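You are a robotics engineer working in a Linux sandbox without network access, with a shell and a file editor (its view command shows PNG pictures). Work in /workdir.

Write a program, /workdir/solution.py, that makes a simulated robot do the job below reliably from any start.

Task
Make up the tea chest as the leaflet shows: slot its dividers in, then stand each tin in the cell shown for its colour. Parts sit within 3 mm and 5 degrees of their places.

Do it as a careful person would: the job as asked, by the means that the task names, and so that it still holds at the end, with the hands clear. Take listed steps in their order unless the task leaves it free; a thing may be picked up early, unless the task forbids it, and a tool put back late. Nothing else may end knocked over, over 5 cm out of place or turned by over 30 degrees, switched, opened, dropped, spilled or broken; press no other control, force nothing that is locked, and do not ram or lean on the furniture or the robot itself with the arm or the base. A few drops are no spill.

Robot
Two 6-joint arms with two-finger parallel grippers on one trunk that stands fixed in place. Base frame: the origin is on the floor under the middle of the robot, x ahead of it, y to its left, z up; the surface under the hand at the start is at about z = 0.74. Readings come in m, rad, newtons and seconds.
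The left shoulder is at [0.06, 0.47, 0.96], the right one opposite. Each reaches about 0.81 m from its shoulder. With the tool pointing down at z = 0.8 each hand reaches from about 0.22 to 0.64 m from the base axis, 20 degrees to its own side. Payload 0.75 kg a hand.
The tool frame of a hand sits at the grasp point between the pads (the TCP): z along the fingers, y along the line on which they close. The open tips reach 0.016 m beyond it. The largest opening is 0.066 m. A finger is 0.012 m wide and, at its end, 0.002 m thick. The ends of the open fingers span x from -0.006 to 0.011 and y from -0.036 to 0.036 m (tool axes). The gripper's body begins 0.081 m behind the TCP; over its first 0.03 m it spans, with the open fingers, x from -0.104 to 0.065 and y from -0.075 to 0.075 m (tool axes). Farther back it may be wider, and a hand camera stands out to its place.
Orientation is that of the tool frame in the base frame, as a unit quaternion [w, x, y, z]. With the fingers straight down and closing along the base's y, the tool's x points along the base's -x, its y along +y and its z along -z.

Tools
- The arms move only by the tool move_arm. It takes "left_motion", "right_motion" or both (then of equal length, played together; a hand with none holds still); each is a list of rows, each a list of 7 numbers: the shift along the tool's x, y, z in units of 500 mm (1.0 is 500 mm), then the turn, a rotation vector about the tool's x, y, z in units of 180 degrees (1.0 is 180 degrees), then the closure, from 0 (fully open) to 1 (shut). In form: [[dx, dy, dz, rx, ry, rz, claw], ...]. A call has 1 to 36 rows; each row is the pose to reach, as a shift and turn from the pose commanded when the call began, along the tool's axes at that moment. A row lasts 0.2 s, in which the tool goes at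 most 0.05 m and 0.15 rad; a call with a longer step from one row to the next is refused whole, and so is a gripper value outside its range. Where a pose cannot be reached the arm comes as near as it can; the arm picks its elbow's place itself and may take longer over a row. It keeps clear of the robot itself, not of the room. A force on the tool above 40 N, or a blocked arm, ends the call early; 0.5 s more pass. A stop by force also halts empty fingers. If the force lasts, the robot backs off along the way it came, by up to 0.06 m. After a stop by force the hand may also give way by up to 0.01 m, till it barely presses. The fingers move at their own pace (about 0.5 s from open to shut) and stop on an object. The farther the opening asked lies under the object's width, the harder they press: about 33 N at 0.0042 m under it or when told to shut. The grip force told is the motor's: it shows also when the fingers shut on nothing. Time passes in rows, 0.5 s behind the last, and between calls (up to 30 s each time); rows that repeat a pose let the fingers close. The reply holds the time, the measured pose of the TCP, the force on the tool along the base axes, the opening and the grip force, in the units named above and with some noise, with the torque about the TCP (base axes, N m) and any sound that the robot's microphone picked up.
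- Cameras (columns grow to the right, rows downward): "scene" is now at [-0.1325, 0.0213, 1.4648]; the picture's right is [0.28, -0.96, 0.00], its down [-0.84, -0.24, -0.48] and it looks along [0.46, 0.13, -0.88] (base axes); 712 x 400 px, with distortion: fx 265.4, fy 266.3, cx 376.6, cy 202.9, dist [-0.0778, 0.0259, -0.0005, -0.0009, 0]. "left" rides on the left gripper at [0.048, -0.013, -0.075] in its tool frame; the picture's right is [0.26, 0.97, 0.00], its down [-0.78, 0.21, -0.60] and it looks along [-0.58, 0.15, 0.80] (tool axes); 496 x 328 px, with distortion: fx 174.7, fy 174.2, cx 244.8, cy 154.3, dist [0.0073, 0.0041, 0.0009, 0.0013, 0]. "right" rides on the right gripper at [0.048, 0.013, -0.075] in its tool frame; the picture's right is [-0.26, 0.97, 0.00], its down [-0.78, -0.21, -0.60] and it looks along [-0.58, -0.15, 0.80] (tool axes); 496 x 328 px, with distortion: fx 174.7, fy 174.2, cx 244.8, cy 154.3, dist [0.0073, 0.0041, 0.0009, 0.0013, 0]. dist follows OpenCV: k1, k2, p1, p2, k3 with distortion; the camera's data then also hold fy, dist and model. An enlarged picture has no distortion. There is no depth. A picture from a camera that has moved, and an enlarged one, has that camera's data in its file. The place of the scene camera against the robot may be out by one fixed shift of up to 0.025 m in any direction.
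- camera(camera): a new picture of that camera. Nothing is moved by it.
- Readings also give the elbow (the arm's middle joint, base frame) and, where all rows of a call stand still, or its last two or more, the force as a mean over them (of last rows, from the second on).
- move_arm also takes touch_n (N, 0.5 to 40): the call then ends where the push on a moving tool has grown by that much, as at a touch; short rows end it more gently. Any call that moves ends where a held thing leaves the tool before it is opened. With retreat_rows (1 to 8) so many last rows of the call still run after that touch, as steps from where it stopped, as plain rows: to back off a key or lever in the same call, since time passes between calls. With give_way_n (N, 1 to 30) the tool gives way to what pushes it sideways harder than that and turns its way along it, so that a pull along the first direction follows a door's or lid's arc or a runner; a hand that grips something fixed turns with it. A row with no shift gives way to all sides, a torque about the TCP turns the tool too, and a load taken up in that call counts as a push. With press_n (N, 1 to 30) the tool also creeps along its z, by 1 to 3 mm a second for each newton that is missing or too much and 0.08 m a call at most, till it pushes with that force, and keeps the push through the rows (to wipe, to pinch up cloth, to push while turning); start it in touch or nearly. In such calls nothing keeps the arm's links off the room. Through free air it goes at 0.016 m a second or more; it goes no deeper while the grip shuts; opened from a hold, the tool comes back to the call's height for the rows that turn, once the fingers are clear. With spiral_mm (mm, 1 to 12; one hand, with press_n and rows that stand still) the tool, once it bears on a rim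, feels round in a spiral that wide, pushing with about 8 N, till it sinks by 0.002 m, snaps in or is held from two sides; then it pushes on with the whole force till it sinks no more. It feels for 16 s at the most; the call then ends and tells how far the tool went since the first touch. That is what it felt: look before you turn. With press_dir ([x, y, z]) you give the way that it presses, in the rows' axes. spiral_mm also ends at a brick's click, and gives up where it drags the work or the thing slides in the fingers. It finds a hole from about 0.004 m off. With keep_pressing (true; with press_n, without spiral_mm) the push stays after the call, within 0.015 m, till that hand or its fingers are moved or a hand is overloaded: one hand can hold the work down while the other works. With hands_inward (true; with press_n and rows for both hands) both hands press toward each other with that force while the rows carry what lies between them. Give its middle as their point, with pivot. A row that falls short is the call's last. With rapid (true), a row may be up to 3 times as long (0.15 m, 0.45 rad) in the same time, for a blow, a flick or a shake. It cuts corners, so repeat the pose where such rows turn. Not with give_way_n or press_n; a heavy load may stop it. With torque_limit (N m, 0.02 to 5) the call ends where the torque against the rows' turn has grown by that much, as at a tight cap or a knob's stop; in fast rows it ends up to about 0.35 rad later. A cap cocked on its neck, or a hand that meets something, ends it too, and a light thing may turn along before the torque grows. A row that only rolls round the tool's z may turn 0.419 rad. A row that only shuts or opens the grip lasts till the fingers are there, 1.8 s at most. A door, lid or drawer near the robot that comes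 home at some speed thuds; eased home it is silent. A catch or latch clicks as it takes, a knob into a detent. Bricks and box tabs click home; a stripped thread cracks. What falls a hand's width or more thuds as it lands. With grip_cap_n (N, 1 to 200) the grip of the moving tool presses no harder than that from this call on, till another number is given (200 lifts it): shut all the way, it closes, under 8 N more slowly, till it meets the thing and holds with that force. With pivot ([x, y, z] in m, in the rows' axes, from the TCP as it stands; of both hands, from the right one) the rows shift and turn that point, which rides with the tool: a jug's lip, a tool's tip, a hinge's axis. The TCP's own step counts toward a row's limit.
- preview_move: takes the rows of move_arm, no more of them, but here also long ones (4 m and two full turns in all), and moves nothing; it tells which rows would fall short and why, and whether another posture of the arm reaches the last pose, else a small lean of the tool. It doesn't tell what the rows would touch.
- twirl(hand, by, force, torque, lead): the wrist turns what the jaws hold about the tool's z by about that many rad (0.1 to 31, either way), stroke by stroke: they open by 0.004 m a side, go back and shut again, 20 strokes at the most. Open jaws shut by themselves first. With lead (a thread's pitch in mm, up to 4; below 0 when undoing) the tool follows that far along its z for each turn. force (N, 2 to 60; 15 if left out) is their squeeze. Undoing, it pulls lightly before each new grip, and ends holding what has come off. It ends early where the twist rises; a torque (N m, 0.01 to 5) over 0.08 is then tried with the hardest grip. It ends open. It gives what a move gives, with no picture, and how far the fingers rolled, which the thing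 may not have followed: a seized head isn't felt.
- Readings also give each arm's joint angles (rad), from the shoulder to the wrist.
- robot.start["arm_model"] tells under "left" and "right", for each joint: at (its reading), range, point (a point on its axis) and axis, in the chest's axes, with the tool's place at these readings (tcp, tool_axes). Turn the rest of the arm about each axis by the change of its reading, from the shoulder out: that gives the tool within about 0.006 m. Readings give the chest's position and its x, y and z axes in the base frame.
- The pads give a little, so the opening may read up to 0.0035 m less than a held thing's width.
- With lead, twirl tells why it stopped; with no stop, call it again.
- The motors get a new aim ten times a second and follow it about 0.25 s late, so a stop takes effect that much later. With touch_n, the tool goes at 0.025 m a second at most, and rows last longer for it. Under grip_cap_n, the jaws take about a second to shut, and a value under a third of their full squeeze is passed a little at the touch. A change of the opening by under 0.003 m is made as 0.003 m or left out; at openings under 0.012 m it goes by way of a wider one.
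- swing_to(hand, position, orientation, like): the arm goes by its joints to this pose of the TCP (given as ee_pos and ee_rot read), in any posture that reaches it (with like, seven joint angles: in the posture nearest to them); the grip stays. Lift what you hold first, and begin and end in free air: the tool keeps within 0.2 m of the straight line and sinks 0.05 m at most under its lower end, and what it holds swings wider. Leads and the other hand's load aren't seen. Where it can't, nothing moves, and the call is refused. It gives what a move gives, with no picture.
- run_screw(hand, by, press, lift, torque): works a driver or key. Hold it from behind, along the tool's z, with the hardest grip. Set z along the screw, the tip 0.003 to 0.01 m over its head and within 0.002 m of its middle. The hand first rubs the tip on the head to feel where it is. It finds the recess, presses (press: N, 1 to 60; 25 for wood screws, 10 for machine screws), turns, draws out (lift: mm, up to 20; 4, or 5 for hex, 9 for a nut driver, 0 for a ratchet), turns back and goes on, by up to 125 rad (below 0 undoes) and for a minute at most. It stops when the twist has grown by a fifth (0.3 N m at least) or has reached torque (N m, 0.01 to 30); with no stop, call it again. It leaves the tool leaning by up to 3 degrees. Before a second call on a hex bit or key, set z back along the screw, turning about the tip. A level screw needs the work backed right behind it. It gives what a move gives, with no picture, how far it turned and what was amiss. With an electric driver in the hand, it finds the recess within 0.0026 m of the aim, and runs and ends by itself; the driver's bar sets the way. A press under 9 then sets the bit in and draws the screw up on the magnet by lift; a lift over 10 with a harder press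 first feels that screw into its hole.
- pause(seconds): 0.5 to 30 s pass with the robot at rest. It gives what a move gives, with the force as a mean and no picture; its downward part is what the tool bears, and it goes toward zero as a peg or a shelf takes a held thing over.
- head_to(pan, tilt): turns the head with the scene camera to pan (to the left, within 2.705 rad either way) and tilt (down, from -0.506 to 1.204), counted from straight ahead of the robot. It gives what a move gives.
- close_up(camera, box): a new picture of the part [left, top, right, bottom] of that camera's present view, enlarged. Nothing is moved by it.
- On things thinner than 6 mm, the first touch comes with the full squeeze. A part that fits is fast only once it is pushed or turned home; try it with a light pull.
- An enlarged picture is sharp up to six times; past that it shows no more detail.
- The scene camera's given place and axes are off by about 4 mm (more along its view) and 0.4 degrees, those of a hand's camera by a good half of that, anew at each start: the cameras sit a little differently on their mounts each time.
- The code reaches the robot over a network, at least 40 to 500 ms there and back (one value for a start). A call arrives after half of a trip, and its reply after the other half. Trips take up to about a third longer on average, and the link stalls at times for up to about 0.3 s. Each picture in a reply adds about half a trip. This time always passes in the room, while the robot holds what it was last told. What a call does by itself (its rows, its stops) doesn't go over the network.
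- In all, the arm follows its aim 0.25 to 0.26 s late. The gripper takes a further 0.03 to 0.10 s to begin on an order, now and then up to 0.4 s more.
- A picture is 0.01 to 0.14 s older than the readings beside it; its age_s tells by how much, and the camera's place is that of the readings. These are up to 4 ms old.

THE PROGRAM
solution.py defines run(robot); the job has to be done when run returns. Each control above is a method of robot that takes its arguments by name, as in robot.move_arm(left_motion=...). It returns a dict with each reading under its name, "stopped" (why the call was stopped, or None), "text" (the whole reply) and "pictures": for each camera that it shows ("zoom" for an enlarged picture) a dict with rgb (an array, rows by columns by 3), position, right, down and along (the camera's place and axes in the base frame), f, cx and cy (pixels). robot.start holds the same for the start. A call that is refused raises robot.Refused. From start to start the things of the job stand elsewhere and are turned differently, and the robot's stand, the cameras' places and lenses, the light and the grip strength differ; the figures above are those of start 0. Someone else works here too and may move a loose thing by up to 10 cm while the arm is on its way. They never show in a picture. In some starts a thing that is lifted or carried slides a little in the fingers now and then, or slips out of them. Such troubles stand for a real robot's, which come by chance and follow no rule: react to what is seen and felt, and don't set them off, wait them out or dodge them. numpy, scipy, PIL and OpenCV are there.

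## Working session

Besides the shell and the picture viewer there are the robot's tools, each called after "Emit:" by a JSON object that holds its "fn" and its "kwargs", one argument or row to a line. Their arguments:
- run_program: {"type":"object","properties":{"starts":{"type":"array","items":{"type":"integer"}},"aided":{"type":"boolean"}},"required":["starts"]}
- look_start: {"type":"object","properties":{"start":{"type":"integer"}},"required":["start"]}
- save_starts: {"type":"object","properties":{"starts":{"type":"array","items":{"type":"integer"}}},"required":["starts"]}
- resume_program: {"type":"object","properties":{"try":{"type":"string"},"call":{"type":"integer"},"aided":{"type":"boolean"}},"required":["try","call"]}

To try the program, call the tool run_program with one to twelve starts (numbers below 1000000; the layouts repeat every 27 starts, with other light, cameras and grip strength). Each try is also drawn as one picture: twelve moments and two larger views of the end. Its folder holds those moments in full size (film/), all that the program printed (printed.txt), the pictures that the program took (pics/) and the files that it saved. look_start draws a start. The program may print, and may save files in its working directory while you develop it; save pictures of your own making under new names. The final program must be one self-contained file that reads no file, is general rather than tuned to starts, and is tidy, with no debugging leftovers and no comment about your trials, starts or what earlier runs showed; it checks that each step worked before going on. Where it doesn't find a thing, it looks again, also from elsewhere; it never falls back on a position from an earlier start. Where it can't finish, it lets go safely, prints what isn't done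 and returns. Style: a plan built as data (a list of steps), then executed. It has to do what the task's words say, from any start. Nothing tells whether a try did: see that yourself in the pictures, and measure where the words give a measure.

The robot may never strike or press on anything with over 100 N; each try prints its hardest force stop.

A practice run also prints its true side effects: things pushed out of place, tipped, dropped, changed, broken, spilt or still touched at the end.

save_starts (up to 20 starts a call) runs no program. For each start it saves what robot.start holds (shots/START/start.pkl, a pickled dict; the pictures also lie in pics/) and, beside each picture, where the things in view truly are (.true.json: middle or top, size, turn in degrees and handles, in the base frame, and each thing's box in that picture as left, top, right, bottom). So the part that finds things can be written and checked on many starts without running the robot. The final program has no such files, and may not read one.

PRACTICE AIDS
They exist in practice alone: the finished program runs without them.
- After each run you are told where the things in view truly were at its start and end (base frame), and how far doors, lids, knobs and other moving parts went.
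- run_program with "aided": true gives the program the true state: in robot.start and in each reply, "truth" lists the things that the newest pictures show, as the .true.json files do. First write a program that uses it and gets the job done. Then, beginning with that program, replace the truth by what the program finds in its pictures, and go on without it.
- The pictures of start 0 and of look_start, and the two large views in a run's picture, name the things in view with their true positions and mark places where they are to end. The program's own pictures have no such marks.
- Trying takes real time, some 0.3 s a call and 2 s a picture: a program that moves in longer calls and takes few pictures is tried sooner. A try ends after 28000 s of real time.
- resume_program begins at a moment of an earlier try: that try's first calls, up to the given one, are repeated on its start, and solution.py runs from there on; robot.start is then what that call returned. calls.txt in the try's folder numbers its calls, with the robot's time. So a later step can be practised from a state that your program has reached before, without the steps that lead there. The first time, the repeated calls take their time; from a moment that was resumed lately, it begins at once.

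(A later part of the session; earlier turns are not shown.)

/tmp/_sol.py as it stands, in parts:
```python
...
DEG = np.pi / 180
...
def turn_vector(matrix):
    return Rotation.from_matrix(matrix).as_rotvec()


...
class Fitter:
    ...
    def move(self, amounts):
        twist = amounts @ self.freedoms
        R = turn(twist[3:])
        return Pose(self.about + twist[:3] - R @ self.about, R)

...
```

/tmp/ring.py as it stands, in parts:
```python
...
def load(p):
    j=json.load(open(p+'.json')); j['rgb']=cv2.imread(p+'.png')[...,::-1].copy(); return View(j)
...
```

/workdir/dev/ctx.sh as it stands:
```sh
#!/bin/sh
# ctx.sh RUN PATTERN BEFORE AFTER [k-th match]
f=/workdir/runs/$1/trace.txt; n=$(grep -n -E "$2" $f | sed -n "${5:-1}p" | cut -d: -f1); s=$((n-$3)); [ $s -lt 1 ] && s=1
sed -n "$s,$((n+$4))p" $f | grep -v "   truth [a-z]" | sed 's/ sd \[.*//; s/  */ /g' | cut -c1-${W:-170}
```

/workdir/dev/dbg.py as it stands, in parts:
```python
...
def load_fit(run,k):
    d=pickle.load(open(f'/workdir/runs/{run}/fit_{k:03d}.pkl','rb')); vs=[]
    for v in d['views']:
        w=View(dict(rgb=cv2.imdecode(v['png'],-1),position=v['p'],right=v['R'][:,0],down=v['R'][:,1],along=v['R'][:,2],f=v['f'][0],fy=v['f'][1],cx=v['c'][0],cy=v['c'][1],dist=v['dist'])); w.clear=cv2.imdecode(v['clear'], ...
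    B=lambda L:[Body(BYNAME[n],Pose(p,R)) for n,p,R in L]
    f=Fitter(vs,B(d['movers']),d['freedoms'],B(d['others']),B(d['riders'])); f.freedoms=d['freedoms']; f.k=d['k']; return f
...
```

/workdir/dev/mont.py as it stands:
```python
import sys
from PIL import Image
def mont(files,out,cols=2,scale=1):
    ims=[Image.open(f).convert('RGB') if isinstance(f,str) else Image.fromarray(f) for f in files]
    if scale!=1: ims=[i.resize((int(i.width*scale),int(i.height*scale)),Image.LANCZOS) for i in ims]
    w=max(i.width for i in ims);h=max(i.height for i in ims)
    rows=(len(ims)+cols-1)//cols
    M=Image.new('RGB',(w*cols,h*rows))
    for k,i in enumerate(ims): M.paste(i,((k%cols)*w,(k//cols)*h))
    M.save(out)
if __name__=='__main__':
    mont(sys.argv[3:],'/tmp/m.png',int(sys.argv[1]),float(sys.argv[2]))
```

```bash
cd /workdir && python - <<'E'
import pickle,numpy as np
for run,nm in (('025_start5',None),('025_start12','black'),('025_start6','orange'),('025_start0','black')):
    log,moves=pickle.load(open(f'runs/{run}/log2.pkl','rb')); print(run)
    last={}
    for k,(n,a,r) in enumerate(log):
        for t in r.get('truth') or []:
            if 'tin' not in t['name']: continue
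            if nm and nm not in t['name']: continue
            if not nm and not 360<k<385: last[t['name']]=t['centre']; continue
            if t['name'] not in last or np.abs(np.subtract(last[t['name']],t['centre'])).max()>0.003:
                print('  ',k+1,n,a.get('camera',''),t['name'],t['centre'],t['yaw'],t['tilt'])
            last[t['name']]=t['centre']
E
```

```text
025_start5
   366 move_arm  green tea tin [0.215, 0.05, 0.791] 3.0 0
   367 move_arm  green tea tin [0.215, 0.051, 0.86] 3.0 0
   368 move_arm  green tea tin [0.239, 0.116, 0.773] -101.0 0
   379 move_arm  green tea tin [0.238, 0.115, 0.792] -102.0 0
   380 move_arm  green tea tin [0.239, 0.115, 0.862] -102.0 0
   381 move_arm  green tea tin [0.327, 0.103, 0.86] -135.0 0
   384 move_arm  green tea tin [0.327, 0.102, 0.831] -135.0 1
   385 move_arm  green tea tin [0.327, 0.103, 0.824] -135.0 1
025_start12
   1 swing_to  black tea tin [0.247, 0.195, 0.773] -87.0 0
   234 move_arm  black tea tin [0.266, 0.264, 0.773] -87.0 0
   248 move_arm  black tea tin [0.265, 0.261, 0.778] -84.0 0
   249 move_arm  black tea tin [0.266, 0.264, 0.846] -81.0 0
   250 move_arm  black tea tin [0.475, 0.078, 0.843] -106.0 1
   253 move_arm  black tea tin [0.477, 0.076, 0.848] -107.0 1
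   254 move_arm  black tea tin [0.266, 0.26, 0.846] -81.0 0
   256 move_arm  black tea tin [0.474, 0.077, 0.842] -107.0 1
   259 move_arm  black tea tin [0.474, 0.078, 0.846] -107.0 1
   260 move_arm  black tea tin [0.266, 0.262, 0.848] -81.0 0
   262 move_arm  black tea tin [0.475, 0.079, 0.842] -106.0 1
   265 move_arm  black tea tin [0.476, 0.078, 0.848] -107.0 1
   266 move_arm  black tea tin [0.267, 0.263, 0.847] -81.0 0
   268 move_arm  black tea tin [0.477, 0.077, 0.843] -107.0 0
   271 move_arm  black tea tin [0.477, 0.077, 0.847] -107.0 0
   272 move_arm  black tea tin [0.268, 0.266, 0.846] -81.0 0
   274 move_arm  black tea tin [0.474, 0.075, 0.842] -107.0 1
025_start6
   1 swing_to  orange tea tin [0.46, -0.472, 0.773] 72.0 0
   261 move_arm  orange tea tin [0.461, -0.472, 0.791] 72.0 0
   262 move_arm  orange tea tin [0.461, -0.472, 0.862] 72.0 0
   263 move_arm  orange tea tin [0.25, -0.062, 0.858] 137.0 0
   264 move_arm  orange tea tin [0.254, -0.064, 0.785] 137.0 0
   265 move_arm  orange tea tin [0.255, -0.062, 0.773] 136.0 0
   276 move_arm  orange tea tin [0.256, -0.063, 0.777] 137.0 1
   277 move_arm  orange tea tin [0.257, -0.062, 0.845] 137.0 1
   278 move_arm  orange tea tin [0.52, 0.066, 0.842] 163.0 6
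   281 move_arm  orange tea tin [0.522, 0.064, 0.851] 163.0 6
   282 move_arm  orange tea tin [0.252, -0.058, 0.847] 137.0 5
   284 move_arm  orange tea tin [0.253, -0.057, 0.851] 137.0 5
   285 move_arm  orange tea tin [0.256, -0.058, 0.845] 137.0 6
   287 move_arm  orange tea tin [0.256, -0.058, 0.848] 137.0 6
   290 move_arm  orange tea tin [0.256, -0.058, 0.85] 137.0 6
   291 move_arm  orange tea tin [0.256, -0.056, 0.843] 137.0 6
   293 move_arm  orange tea tin [0.254, -0.056, 0.849] 137.0 6
   294 move_arm  orange tea tin [0.255, -0.057, 0.845] 138.0 6
025_start0
   1 swing_to  black tea tin [0.371, -0.192, 0.773] 81.0 0
   27 move_arm  black tea tin [0.427, -0.194, 0.773] 79.0 0
```

```bash
cd /workdir && W=150 dev/ctx.sh 025_start2 TROUBLE 14 26 | grep -v " err "; echo; W=150 dev/ctx.sh 025_start9 TROUBLE 22 1; echo ;W=150 dev/ctx.sh 025_start9 TROUBLE 34 0 2
```

```text
[77 161s] fit40 short v1 sc 0.72 n 41 d [-0.01 -0.01 -0. ] [ 0.04 -0. -0.09]
[84 172s] SLOT left 
[86 185s] OBSERVE left 
[87 185s] fit41 chest v1 sc 0.73 n 471 d [ 1.33 -0.49 0.42] [ 0.11 -0.07 0.1 ]
[89 185s] fit42 chest v1 sc 0.82 n 769 d [ 0.02 0.02 -0.52] [ 0.37 -0.14 -0.46]
[89 185s] fit43 chest v1 sc 0.84 n 252 d [-0.77 0.31 -0.01] [ 0.24 0.3 -0.31]
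[89 185s] fit44 short v3 sc 0.33 n 122 d [ 1.5 1.35 -0.6 ] [ 0.12 0.32 -0.2 ]
[89 185s] TROUBLE the first short divider is not where it was expected
[89 185s] RECOVER
[91 189s] SURVEY
[94 202s] fit45 chest v1 sc 0.90 n 255 d [0.32 1.49 0.71] [ 0.26 -0.05 -1.18]
[94 202s] mine chest [460.5 164.76 740. ] -88.2 {'leaflet': [705, 105, 740], 'stand': [500, 430, 740], 'second short divider': [482, 431, 746], 'third
[94 202s] PUT_IN first short divider
[94 202s] SLOT left 

[361 744s] l n15 free err [-0.1 0.53 -0.86] [ 0.16 -0.08 0.05] dq [ 0.8 0.7 2.3 -3.4 -1.8 3.2] z 149.6 op 44.6
[361 744s] OBSERVE left 
[362 744s] fit158 chest v1 sc 0.67 n 239 d [-4.79 0.43 0.39] [-0.07 0.02 0.07]
[363 744s] fit159 chest v1 sc 0.80 n 657 d [ 5.24 -0.46 -0.68] [ 0.4 -0.15 0.45]
[363 744s] fit160 yellow v2 sc 0.54 n 196 d [-5.39 0.89 2.99] [ 0.48 3.94 -0. ]
[363 744s] hold: pad in part [ 2.11 -0.56 49.16] lat 0.56 roll,yaw [-0.45 0.04] lean -4.29
[363 744s] truth [0.322, 0.175, 0.86] 123.0 0 mine [320.22 179.24 861.76]
[363 744s] ENTER left 
[364 747s] l n7 free err [-0.89 -0.86 0.63] [-0.16 0.06 0.04] dq [ 1.8 -1.8 0.3 3.3 0.1 0.6] z 119.1 op 44.6
[365 748s] l n3 free err [ 0.12 -0.1 0.03] [-0.03 0.14 0.11] dq [-1.1 1. -1.8 2.7 2.1 -0.8] z 112.5 op 44.6
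[366 750s] l n7 cont err [ 0.41 0.8 -0.28] [-0.06 0.19 0.03] dq [-3.9 0.5 0.4 4.7 0.7 -6.3] z 100.2 op 44.6
[366 750s] PRESS_HOME left 
[367 752s] l n4 cont err [ 0.01 -0.19 -0.49] [-0.1 0.23 -0.03] dq [-1.9 2.2 -1.5 6. 1. -6.3] z 89.9 op 44.6
[368 753s] l n3 cont err [-0.07 -0.24 0.09] [-0.19 -0.09 -0.08] dq [-0.1 -1.5 2.4 1.8 -4.3 -2.8] z 81.0 op 44.6
[369 754s] l n3 cont err [-1.16 -0.6 0.63] [-0.33 -0.27 -0.28] dq [ 2.9 -5.5 7.2 1. -9.1 -2.8] z 73.5 op 44.6
[370 756s] l n3 cont err [ 2.05 -1.11 3.08] [-0.29 -0.67 -0.28] dq [ 0.5 -7.1 -1.1 -7.3 -3.5 0.7] z 70.5 op 44.6
[370 756s] LET_GO left
[372 759s] l n6 cont err [ 0.11 -1.16 0.88] [-0.27 -0.05 -0.02] dq [ 0.5 -1.4 -1.2 3.5 -1.4 -2.1] z 94.2 op 54.5
[373 760s] l n3 free err [ 0.32 0.85 -0.78] [ 0.09 -0.1 0.34] dq [-0.6 0.3 2.7 -3.6 -3.1 7.3] z 123.4 op 54.5
[373 760s] CONFIRM left yellow tin 
[375 761s] fit161 chest v1 sc 0.61 n 382 d [-0.07 -0.01 0.08] [ 0.04 -0.01 -0.11]
[375 761s] fit162 yellow v1 sc 0.62 n 115 d [ 5.16 -0.18 -1.3 ] [ 0.21 1.39 -0.01]
[375 761s] TROUBLE the yellow tin is not seated
[375 761s] RECOVER

[409 817s] l n6 free err [-0.77 -1.23 2.7 ] [-0.36 -0.04 0.1 ] dq [ 1.6 -4. -0.2 1.8 -1.5 3.2] z 152.9 op 44.5
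[409 817s] LOWER left 
[410 819s] l n6 free err [ 1.62 -0.18 1.43] [-0.09 -0.12 -0.11] dq [-3.1 -0.3 -4.5 1.8 2.3 -6.3] z 151.7 op 44.5
[410 819s] OBSERVE left 
[411 819s] fit171 chest v1 sc 0.71 n 241 d [-0.69 0.22 -0.2 ] [ 0.05 -0.13 0.05]
[412 819s] fit172 chest v1 sc 0.80 n 544 d [ 1.86 -0.33 0.02] [ 0.42 -0.04 0.41]
[412 819s] fit173 red v2 sc 0.60 n 199 d [-0.77 0.13 1.14] [ 0.05 -0.16 0.01]
[412 819s] hold: pad in part [-0.99 -0.18 49.86] lat 0.18 roll,yaw [-0.02 0.07] lean -20.03
[412 819s] truth [0.343, 0.127, 0.863] 76.0 1 mine [342.21 127.61 862.27]
[412 819s] ENTER left 
[413 822s] l n7 free err [ 2.04 -1.04 1.15] [-0.13 -0.01 -0.03] dq [-3.2 2.5 -8.3 4.6 4. -6.9] z 120.1 op 44.5
[414 823s] l n3 free err [-1.89 -0.31 0.08] [-0.04 -0.07 -0.32] dq [ 3.7 -3.1 5. 0.6 -3.2 -2.6] z 113.0 op 44.5
[415 825s] l n7 cont err [ 0.75 -3.19 5.27] [-0.58 -0.42 -0.06] dq [ 3.3 -8.2 -6. 0. 1.7 2.5] z 106.2 op 44.5
[416 827s] l n4 cont err [1.37 0.11 1.27] [-0.19 -0.12 0.11] dq [-2.9 -1.9 -1.3 1.5 -0.8 -2.1] z 126.2 op 44.5
[417 828s] l n2 free err [-0.28 0.12 -0.51] [-0.1 -0.16 -0.03] dq [ 0.8 -0.7 4.2 -1.5 -6.7 1.1] z 118.4 op 44.5
[418 829s] l n2 free err [ 0.05 -0.52 -0.31] [ 0.21 -0.05 -0.14] dq [ 1.9 2.5 -3.4 -5.5 3. 3.3] z 112.6 op 44.5
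[419 831s] l n6 cont err [ 1.55 -2.6 4.57] [-0.44 -0.48 -0.25] dq [ 1.2 -6.1 -6.7 -0.8 1.6 -2.6] z 105.5 op 44.5
[420 832s] l n4 cont err [ 1. -0.43 0.92] [ 0.07 -0.4 0.07] dq [ 1.9 -0.6 -2. -12.6 -1.1 11.4] z 125.8 op 44.5
[421 833s] l n2 free err [ 0.77 -0.08 0. ] [ 0.13 -0.27 -0.09] dq [ 0.8 0.9 -1.2 -8.6 -1.3 5. ] z 118.9 op 44.5
[422 834s] l n3 free err [0.84 0.94 0.6 ] [ 0.04 -0.34 -0.02] dq [-0.9 -2.9 2.9 -8.1 -3.4 4.1] z 113.5 op 44.5
[423 836s] l n7 cont err [ 1.96 -0.48 4.25] [-0.38 -0.37 -0.26] dq [ -3.7 -8.2 -2.6 4.6 1.8 -12. ] z 105.2 op 44.5
[424 838s] l n4 cont err [ 1.14 -0.72 1.77] [-0.4 -0.27 0.1 ] dq [-1.2 -3.2 -0. 1.3 -5.2 -0.3] z 126.7 op 44.5
[425 839s] l n2 free err [-0.86 -0.07 -0.4 ] [-0.08 -0.03 0.22] dq [ 2.3 -1. 3.8 -2.9 -4.4 8.3] z 118.5 op 44.5
[426 840s] l n2 free err [-0.79 -0.55 -1.46] [ 0.06 0.41 -0.22] dq [ -0.5 4.8 -2.9 11.4 3.7 -12.2] z 111.5 op 44.5
[427 842s] l n6 cont err [ 2.15 -1.04 3.93] [-0.54 -0. 0.2 ] dq [ -5. -5.5 -6.1 12.5 4.6 -10.2] z 104.8 op 44.5
[428 844s] l n5 cont err [ 0.67 -0.87 1.36] [-0.25 0.05 0.23] dq [-0.8 -0.8 -3.5 3.8 1.5 1.1] z 126.3 op 44.5
[429 845s] l n2 free err [0.71 0.19 1.26] [ 0.21 0.06 -0.21] dq [-1.7 -0.6 -5.5 0.1 9.7 -5.5] z 120.2 op 44.5
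[430 846s] l n3 free err [ 0.64 0.18 -0.42] [ 0.21 -0.05 -0.13] dq [-0.5 2.4 -2.7 -3.9 2.6 -0.3] z 112.5 op 44.5
[431 848s] l n6 cont err [ 1.38 -1.07 3.87] [-0.23 -0.33 -0.24] dq [-0.9 -6.4 -4.5 -0.2 4.2 -5.2] z 104.8 op 44.5
[432 850s] l n5 cont err [-0.16 -0.73 1.09] [-0.28 -0.36 -0.14] dq [ 2. -3.7 3.5 -2.4 -7.5 0.9] z 126.0 op 44.5
[433 851s] l n2 free err [-0.62 -1.63 1.03] [-0.47 0.01 -0.35] dq [ 0.2 -1.9 0.5 14. -4.3 -15.7] z 119.9 op 44.5
[434 853s] l n3 free err [ 0.49 -0.94 0.98] [-0.27 -0.19 -0.07] dq [ 0.1 -1.3 -0.4 2. -3.9 -2.6] z 113.9 op 44.5
[435 855s] l n7 cont err [ 1.55 -1.59 4.07] [-0.55 -0.25 0.22] dq [-1.1 -6.7 -3.9 3.3 0.4 0.7] z 105.0 op 44.5
[436 856s] l n4 cont err [ 1.1 -0.17 1. ] [-0.55 -0.43 0.46] dq [ -0.7 -4.2 5.9 -3. -14.2 9.3] z 125.9 op 44.5
[436 856s] TROUBLE the red tin does not go in
```

```bash
cd /workdir && W=130 dev/ctx.sh 025_start9 TROUBLE 0 62 | grep -v " err " | head -34; echo ...; W=130 dev/ctx.sh 025_start9 TROUBLE 0 40 2 | grep -E "fit|hold|truth|cont err|PRESS|CONF|TROU"; python dev/mont.py 3 0.62 runs/025_start9/fit_158_0.jpg runs/025_start9/fit_160_0.jpg runs/025_start9/fit_173_0.jpg runs/025_start2/fit_044_0.jpg runs/025_start2/fit_044_1.jpg runs/025_start2/fit_044_2.jpg
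```

```text
[375 761s] TROUBLE the yellow tin is not seated
[375 761s] RECOVER
[376 763s] SURVEY
[378 768s] fit163 chest v1 sc 0.79 n 223 d [ 2.54 -0.39 0.12] [0.16 0.01 0.75]
[378 768s] mine chest [306.54 141.48 740. ] -68.3 {'leaflet': [609, 228, 740], 'stand': [276, 384, 740], 'black tin': [222, -225, 
[378 768s] PUT_IN yellow tin
[378 768s] TAKE yellow tin left cost 2.9 lean 10 grip [ 0. 0. 52.]
[380 775s] fit164 yellow v1 sc 0.53 n 96 d [ 5.22 -5.59 2.58] [-0.07 -0.07 0. ]
[386 784s] LOWER left 
[387 788s] OBSERVE left 
[388 788s] fit165 chest v1 sc 0.65 n 273 d [-0.51 0.45 0.32] [ 0.01 -0.08 -0.39]
[389 788s] fit166 chest v1 sc 0.80 n 658 d [ 1.02 -0.47 -0.63] [ 0.33 -0.06 0.39]
[389 788s] fit167 yellow v2 sc 0.64 n 205 d [-1.38 0.09 3.4 ] [-0.03 0.25 -0. ]
[389 788s] hold: pad in part [-0.3 -0.17 48.58] lat 0.17 roll,yaw [0.15 0.14] lean -9.94
[389 788s] truth [0.322, 0.177, 0.863] 174.0 0 mine [321.21 178.44 862.01]
[389 788s] ENTER left 
[392 794s] PRESS_HOME left 
[396 799s] LET_GO left
[399 803s] CONFIRM left yellow tin 
[401 804s] fit168 chest v1 sc 0.70 n 378 d [-0.08 -0.11 0.15] [ 0.01 -0.07 -0.08]
[401 804s] fit169 yellow v1 sc 0.66 n 100 d [-0.7 -0.85 -2.07] [-0.06 0.12 0. ]
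[401 804s] PUT_IN red tin
[401 804s] TAKE red tin left cost 3.6 lean 20 grip [-0. 0. 52.]
[403 808s] fit170 red v1 sc 0.71 n 137 d [-1.44 5.32 -2.76] [-0.02 0.05 0. ]
...
[436 856s] TROUBLE the red tin does not go in
[437 858s] l n5 cont err [1.5 0.1 1.03] [ 0.06 -0.09 0.29] dq [-1.3 0.5 -4.8 -5.5 3.9 7.3] z 153.7 op 44.5
[439 860s] fit174 chest v1 sc 0.85 n 197 d [1.02 3.37 0.04] [ 0.08 0.07 -5.14]
[441 862s] fit175 chest v1 sc 0.67 n 236 d [-0.88 0.68 -0.03] [ 0.01 -0.15 -0.51]
[442 862s] fit176 chest v1 sc 0.81 n 545 d [ 1.52 -0.48 -0.12] [0.43 0.01 0.41]
[442 862s] fit177 red v2 sc 0.58 n 184 d [-10.07 0.56 1.06] [0.61 9.89 0.1 ]
[442 862s] hold: pad in part [-1.07 -0.26 49.59] lat 0.26 roll,yaw [-0.5 -0.16] lean -30.07
[442 862s] truth [0.339, 0.13, 0.864] 74.0 10 mine [338.63 129.85 862.73]
[445 868s] l n6 cont err [ 2.71 -2.1 5.18] [-0.88 -0.48 0.34] dq [-2.1 -7.9 -3.6 10.9 -5.6 -5.7] z 105.7 op 44.3
[446 870s] l n4 cont err [ 2.51 -2.07 2.9 ] [-0.45 -0.72 -0.08] dq [ 0.2 -1.6 -4.5 -6.6 -8.3 2.7] z 127.4 op 44.3
[449 875s] l n6 cont err [ 1.01 -2.38 4.49] [-0.69 -0.53 -0.04] dq [ 1.7 -7.9 -1.3 6.7 -5.8 -5.6] z 105.0 op 44.3
[450 876s] l n4 cont err [ 0.92 -1.51 1.49] [-0.25 -0.44 -0.32] dq [ 0.7 -0.7 -2. 2. -5.3 -7.9] z 126.0 op 44.3
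```

View /tmp/m.png

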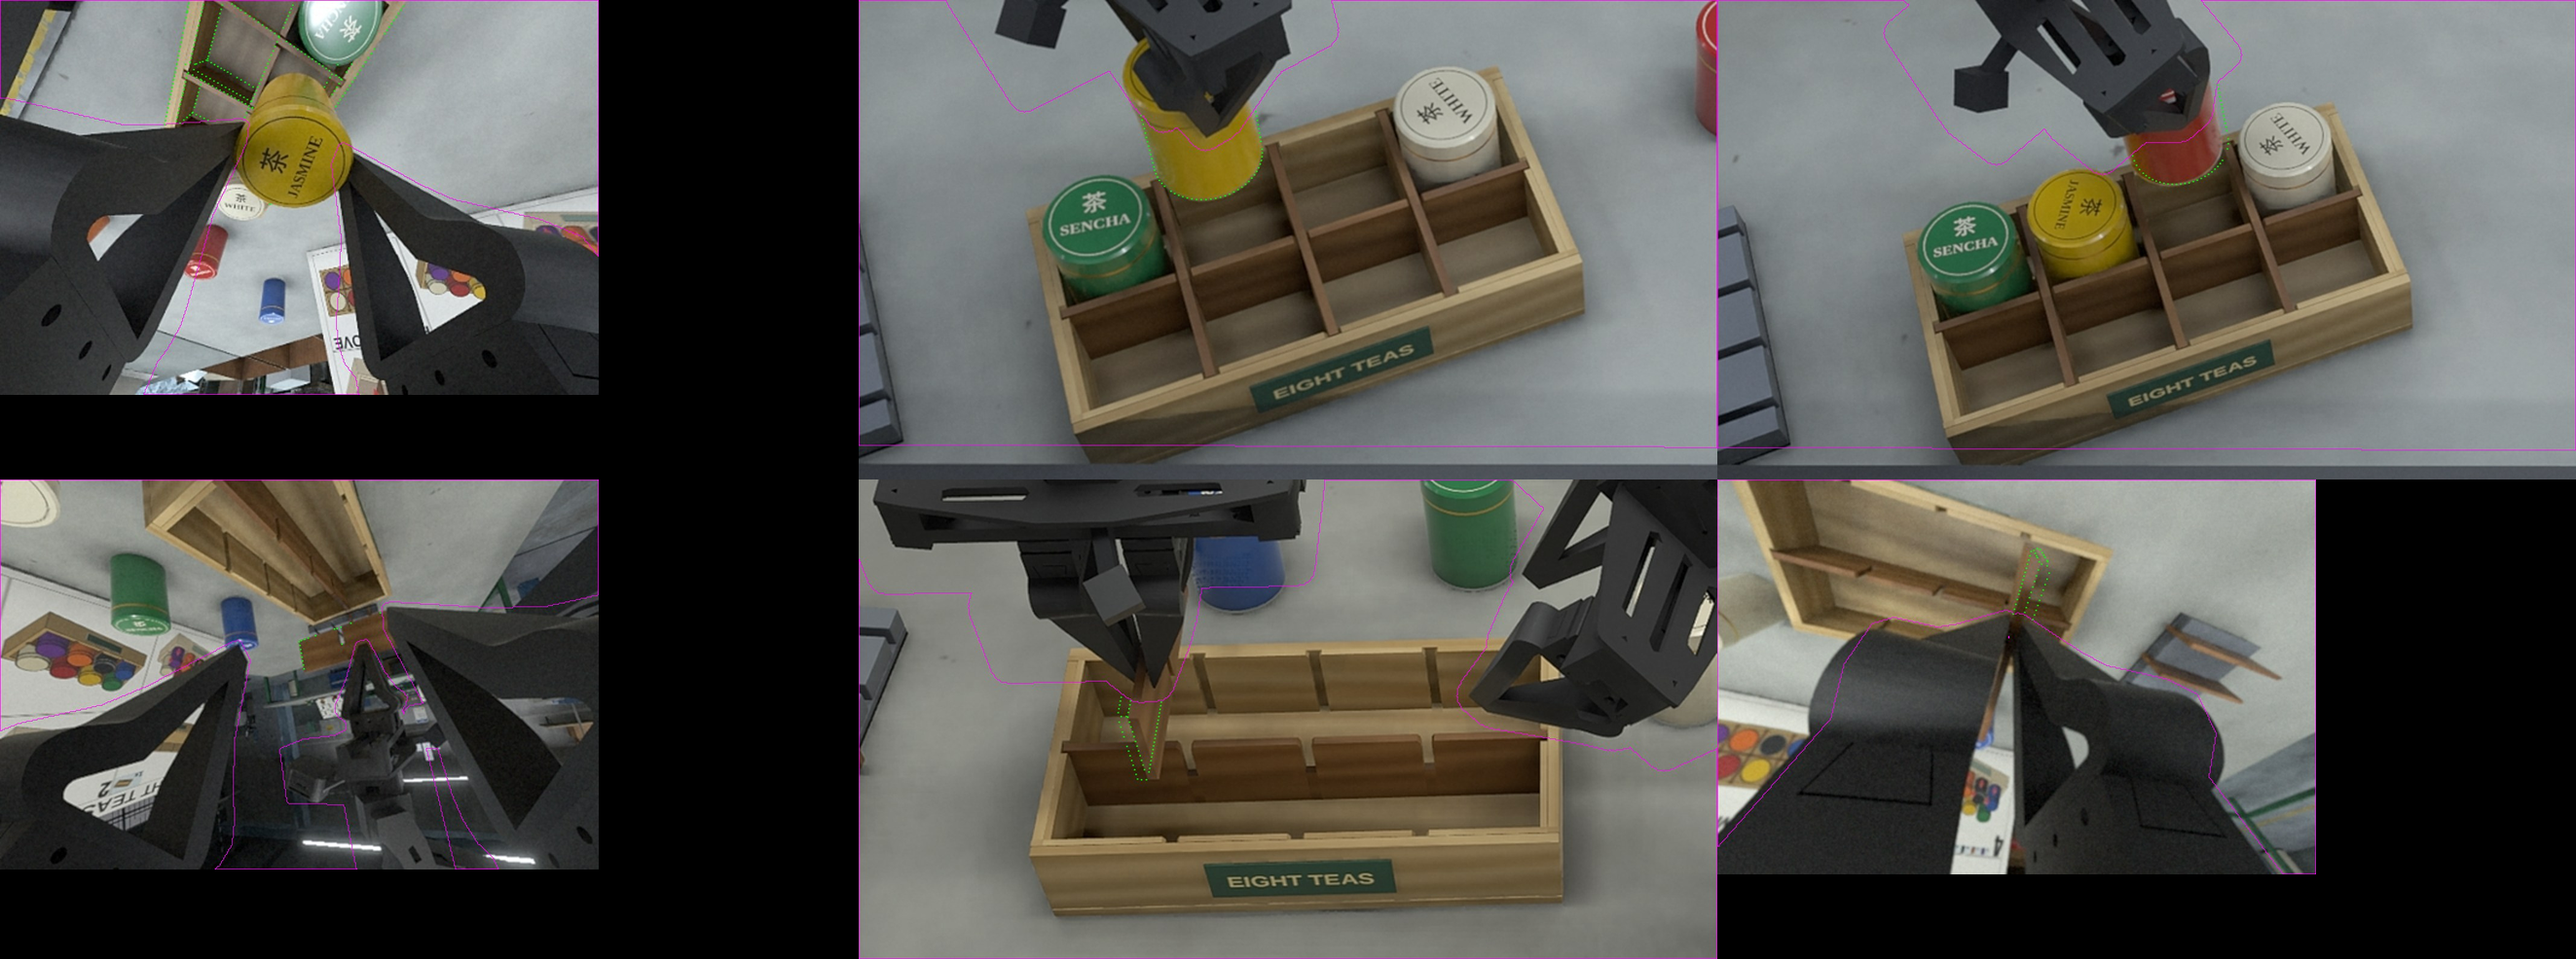

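```bash
cd /workdir && python - <<'E'
import pickle,numpy as np
for run in ('025_start9',):
    log,moves=pickle.load(open(f'runs/{run}/log2.pkl','rb')); print(run)
    last={}
    for k,(n,a,r) in enumerate(log):
        for t in r.get('truth') or []:
            if 'chest' not in t['name']: continue
            if t['name'] not in last or np.abs(np.subtract(last[t['name']],t['centre'])).max()>0.0005:
                print('  ',k+1,t['centre'][:2],t['yaw'],end=';')
            last[t['name']]=t['centre']
E
echo; grep -E "offsets|mine chest" runs/025_start9/trace.txt | cut -c1-260 | head -3; python - <<'E'
import sys; sys.path.insert(0,'/workdir/dev')
from dbg import *
for k in (158,165,171,172):
    f=load_fit('025_start9',k); r=f.run(); print(k,(r.move@f.movers[0].pose).p*1e3,r.score)
E
python dev/mont.py 2 1 runs/025_start9/fit_171_0.jpg runs/025_start9/fit_173_1.jpg
```

```text
025_start9
   1 [0.311, 0.138] -68.0;   133 [0.311, 0.139] -68.0;   134 [0.309, 0.14] -68.0;   478 [0.309, 0.139] -68.0;   479 [0.31, 0.138] -68.0;
[378 768s]    mine chest [306.54 141.48 740.  ] -68.3 {'leaflet': [609, 228, 740], 'stand': [276, 384, 740], 'black tin': [222, -225, 740], 'blue tin': [585, -90, 740], 'orange tin': [273, -162, 740], 'purple tin': [384, -162, 740], 'red tin': [408, -63, 740],
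[439 860s]    mine chest [306.47 141.62 740.  ] -68.1 {'leaflet': [609, 228, 740], 'stand': [276, 384, 740], 'black tin': [222, -225, 740], 'blue tin': [585, -90, 740], 'orange tin': [273, -162, 740], 'purple tin': [384, -162, 740]}
[469 907s]    mine chest [306.49 141.65 740.  ] -68.1 {'leaflet': [609, 228, 740], 'stand': [276, 384, 740], 'black tin': [222, -225, 740], 'blue tin': [585, -90, 740], 'orange tin': [273, -162, 740], 'purple tin': [384, -162, 740]}
158 [305.22 146.07 740.39] 0.6667668407281019
165 [306.77 142.13 740.32] 0.6543247884262562
171 [306.6  142.89 739.8 ] 0.7141311758838209
172 [306.97 141.03 739.82] 0.8047090220071945
```

View /tmp/m.png

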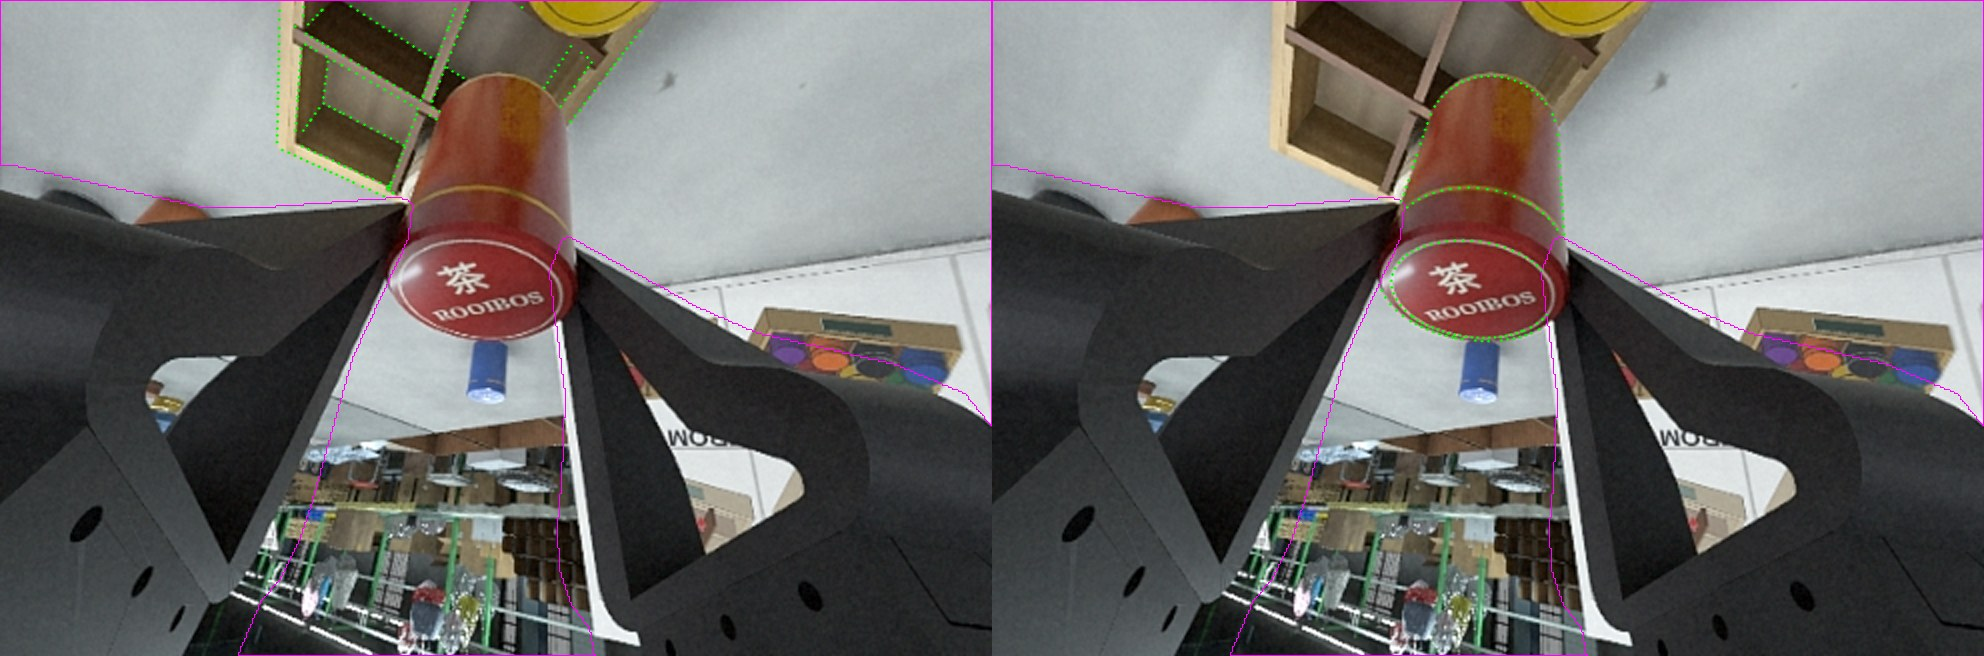

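```bash
cd /workdir && python - <<'E'
import pickle,numpy as np,glob
np.set_printoptions(precision=3,suppress=True,linewidth=200)
def show(run,ks,side,nm):
    log,_=pickle.load(open(f'runs/{run}/log2.pkl','rb')); print(run)
    for k in ks:
        n,a,r=log[k-1]
        if side+'_ee_pos' not in r: continue
        t=[t['centre']+[t['tilt']] for t in r.get('truth') or [] if nm in t['name']]
        print(' ',k,n,r['time_s'],r[side+'_ee_pos'],r[side+'_opening'],r[side+'_finger_force'],r[side+'_wrist_force'],t)
show('025_start12',range(246,251),'left','black')
show('025_start6',range(274,279),'left','orange')
show('025_start0',range(24,30),'right','black')
show('025_start0',range(24,30),'left','black')
# all lifts: drop of part against tool
for r in sorted(glob.glob('runs/02[0-5]_*')):
    try: log,_=pickle.load(open(r+'/log2.pkl','rb'))
    except: continue
    last={}
    for k,(n,a,rep) in enumerate(log):
        if 'left_ee_pos' not in rep: continue
        for t in rep.get('truth') or []:
            c=np.array(t['centre']); nm=t['name']
            if 'short' in nm: continue
            near=min(np.linalg.norm(np.array(rep[s+'_ee_pos'])-c) for s in('left','right'))
            if nm in last and np.linalg.norm(c[:2]-last[nm][:2])>0.012 and c[2]<.775 and last[nm][2]<.775 and 'chest' not in nm:
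                print(r,k+1,nm,last[nm],c,'hand dist to old',min(np.linalg.norm(np.array(rep[s+'_ee_pos'])-last[nm]) for s in('left','right')).round(3))
            last[nm]=c
E
```

```text
025_start12
  246 move_arm 565.7 [0.2673, 0.2646, 0.8031] 0.066 0.1 [2.2, 0.5, 1.5] [[0.266, 0.264, 0.773, 0], [0.26, -0.76, 0.752, 0]]
  247 move_arm 567.8 [0.2673, 0.2646, 0.8029] 0.0446 32.8 [-0.8, 1.1, 3.1] [[0.266, 0.264, 0.773, 0], [0.26, -0.76, 0.752, 0]]
  248 move_arm 570.7 [0.2663, 0.2624, 0.8237] 0.0442 32.5 [-2.0, 0.1, -4.7] [[0.265, 0.261, 0.778, 0], [0.26, -0.76, 0.752, 0]]
  249 move_arm 573.0 [0.2664, 0.2632, 0.8923] 0.0442 32.7 [0.2, -1.2, -3.9] [[0.266, 0.264, 0.846, 0], [0.26, -0.76, 0.752, 0]]
  250 move_arm 576.5 [0.476, 0.0765, 0.8902] 0.0442 32.8 [-7.2, 5.5, -0.9] [[0.475, 0.078, 0.843, 1], [0.26, -0.76, 0.752, 0]]
025_start6
  274 move_arm 537.0 [0.2562, -0.062, 0.8017] 0.0654 0.0 [0.1, -2.0, 2.1] [[0.255, -0.062, 0.773, 0]]
  275 move_arm 538.9 [0.2566, -0.0616, 0.8012] 0.0446 33.3 [-2.3, 3.4, 3.5] [[0.256, -0.062, 0.773, 0]]
  276 move_arm 541.8 [0.2572, -0.0624, 0.8219] 0.0443 32.8 [-1.4, 0.3, -4.4] [[0.256, -0.063, 0.777, 1]]
  277 move_arm 544.3 [0.2572, -0.0626, 0.8901] 0.0443 33.4 [0.4, 0.4, -3.6] [[0.257, -0.062, 0.845, 1]]
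  278 move_arm 546.9 [0.5223, 0.0631, 0.8882] 0.0443 32.8 [-8.2, 7.1, -1.3] [[0.52, 0.066, 0.842, 6]]
025_start0
  27 move_arm 73.2 [0.4515, -0.1128, 0.8476] 0.066 0.0 [-5.9, -5.1, 0.7] [[0.427, -0.194, 0.773, 0]]
  29 move_arm 75.3 [0.4517, -0.1123, 0.8474] 0.028 0.1 [-6.3, -6.0, 1.1] [[0.427, -0.194, 0.773, 0]]
025_start0
  27 move_arm 73.2 [0.2518, 0.5529, 1.0827] 0.066 0.0 [-0.1, -0.7, -0.8] [[0.427, -0.194, 0.773, 0]]
  29 move_arm 75.3 [0.2518, 0.5529, 1.0827] 0.066 0.1 [-0.3, -1.0, -0.2] [[0.427, -0.194, 0.773, 0]]
runs/020_start0 384 orange tea tin [ 0.379 -0.268  0.773] [ 0.369 -0.241  0.773] hand dist to old 0.055
runs/025_start0 27 black tea tin [ 0.371 -0.192  0.773] [ 0.427 -0.194  0.773] hand dist to old 0.135
runs/025_start0 189 long divider [ 0.469 -0.005  0.767] [0.457 0.011 0.767] hand dist to old 0.055
runs/025_start12 234 black tea tin [0.247 0.195 0.773] [0.266 0.264 0.773] hand dist to old 0.049
```

```bash
cd /workdir && sed -n '/^\[94 /,/^\[104 /p' runs/025_start2/trace.txt | grep -E "fit|hold" | cut -c1-150; python - <<'E'
import sys; sys.path.insert(0,'/workdir/dev')
from dbg import *
f=load_fit('025_start2',44); p=f.movers[0].pose
def rep(r): print('  ',round(r.score,2),r.count,(r.move(p.p)-p.p)@p.R*1e3,turn_vector(r.move.R)@p.R/DEG)
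V=f.views
for o in ([0],[1],[2],[0,1,2],[1,2,0],[2,0,1]):
    f.views=[V[i] for i in o]; print(o,end=''); rep(f.run()); print(o,end=''); rep(f.run(seeds=0))
E
```

```text
[94 202s]   fit45 chest v1 sc 0.90 n 255 d [0.32 1.49 0.71] [ 0.26 -0.05 -1.18] sd [1.24 0.5  1.5  0.26 0.2  0.25]
[97 216s]   fit46 chest v1 sc 0.74 n 467 d [0.05 0.54 0.65] [ 0.1  -0.13  0.39] sd [0.11 0.12 0.18 0.16 0.12 0.07]
[99 216s]   fit47 chest v1 sc 0.82 n 767 d [ 0.43 -0.31 -0.74] [ 0.38 -0.07 -0.46] sd [0.27 0.11 0.32 0.08 0.04 0.06]
[99 216s]   fit48 chest v1 sc 0.85 n 256 d [-0.13 -0.37 -0.3 ] [ 0.19  0.32 -0.36] sd [0.25 0.24 0.33 0.14 0.22 0.13]
[99 216s]   fit49 short v3 sc 0.59 n 131 d [ 0.47 -1.8  -0.22] [-0.43 -0.15  0.21] sd [0.43 0.22 0.42 0.25 0.48 0.21]
[99 216s] hold: pad in part [-21.98  -0.07  31.72] lat 0.07 roll,yaw [0.2  0.18] lean 0.58
[101 218s]   fit50 chest v1 sc 0.76 n 535 d [ 0.   -0.04  0.76] [ 0.03 -0.12 -0.01] sd [0.11 0.11 0.15 0.13 0.12 0.06]
[103 218s]   fit51 chest v1 sc 0.81 n 683 d [ 0.48 -0.29 -0.72] [ 0.43 -0.02 -0.43] sd [0.28 0.12 0.33 0.09 0.05 0.06]
[103 218s]   fit52 chest v1 sc 0.84 n 247 d [-0.2  -0.28 -0.41] [ 0.28  0.36 -0.3 ] sd [0.25 0.24 0.33 0.14 0.21 0.14]
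[103 218s]   fit53 short v3 sc 0.50 n 139 d [ 0.12 -0.89  0.23] [-0.31 -0.03  0.08] sd [0.38 0.23 0.51 0.26 0.48 0.21]
[103 218s] hold: pad in part [-21.67   0.    31.54] lat -0.0 roll,yaw [ 0.31 -0.01] lean 0.51
[0]   0.95 16 [ 1.43 -0.04 -0.44] [ 0.    0.1  -0.01]
[0]   0.95 16 [ 1.46 -0.04 -0.45] [-0.    0.08 -0.01]
[1]   0.62 60 [ 6.42 -0.85 -6.65] [-0.36 -0.3   0.01]
[1]   0.24 61 [-2.18  0.08  0.38] [-0.03 -0.11 -0.01]
[2]   0.29 47 [-1.59  0.75  3.54] [ 0.21  2.59 -0.01]
[2]   0.31 43 [-1.56  0.79  3.84] [ 0.23  1.9  -0.02]
[0, 1, 2]   0.33 122 [ 1.5   1.35 -0.6 ] [ 0.12  0.32 -0.2 ]
[0, 1, 2]   0.34 124 [ 1.46  1.37 -0.58] [ 0.14  0.36 -0.19]
[1, 2, 0]   0.48 130 [ 2.06 -2.01 -3.12] [-0.39  0.66  0.28]
[1, 2, 0]   0.33 124 [ 1.47  1.37 -0.52] [ 0.16  0.33 -0.19]
[2, 0, 1]   0.32 125 [ 1.4   1.33 -0.53] [ 0.12  0.4  -0.19]
[2, 0, 1]   0.33 123 [ 1.47  1.37 -0.53] [ 0.15  0.36 -0.18]
```

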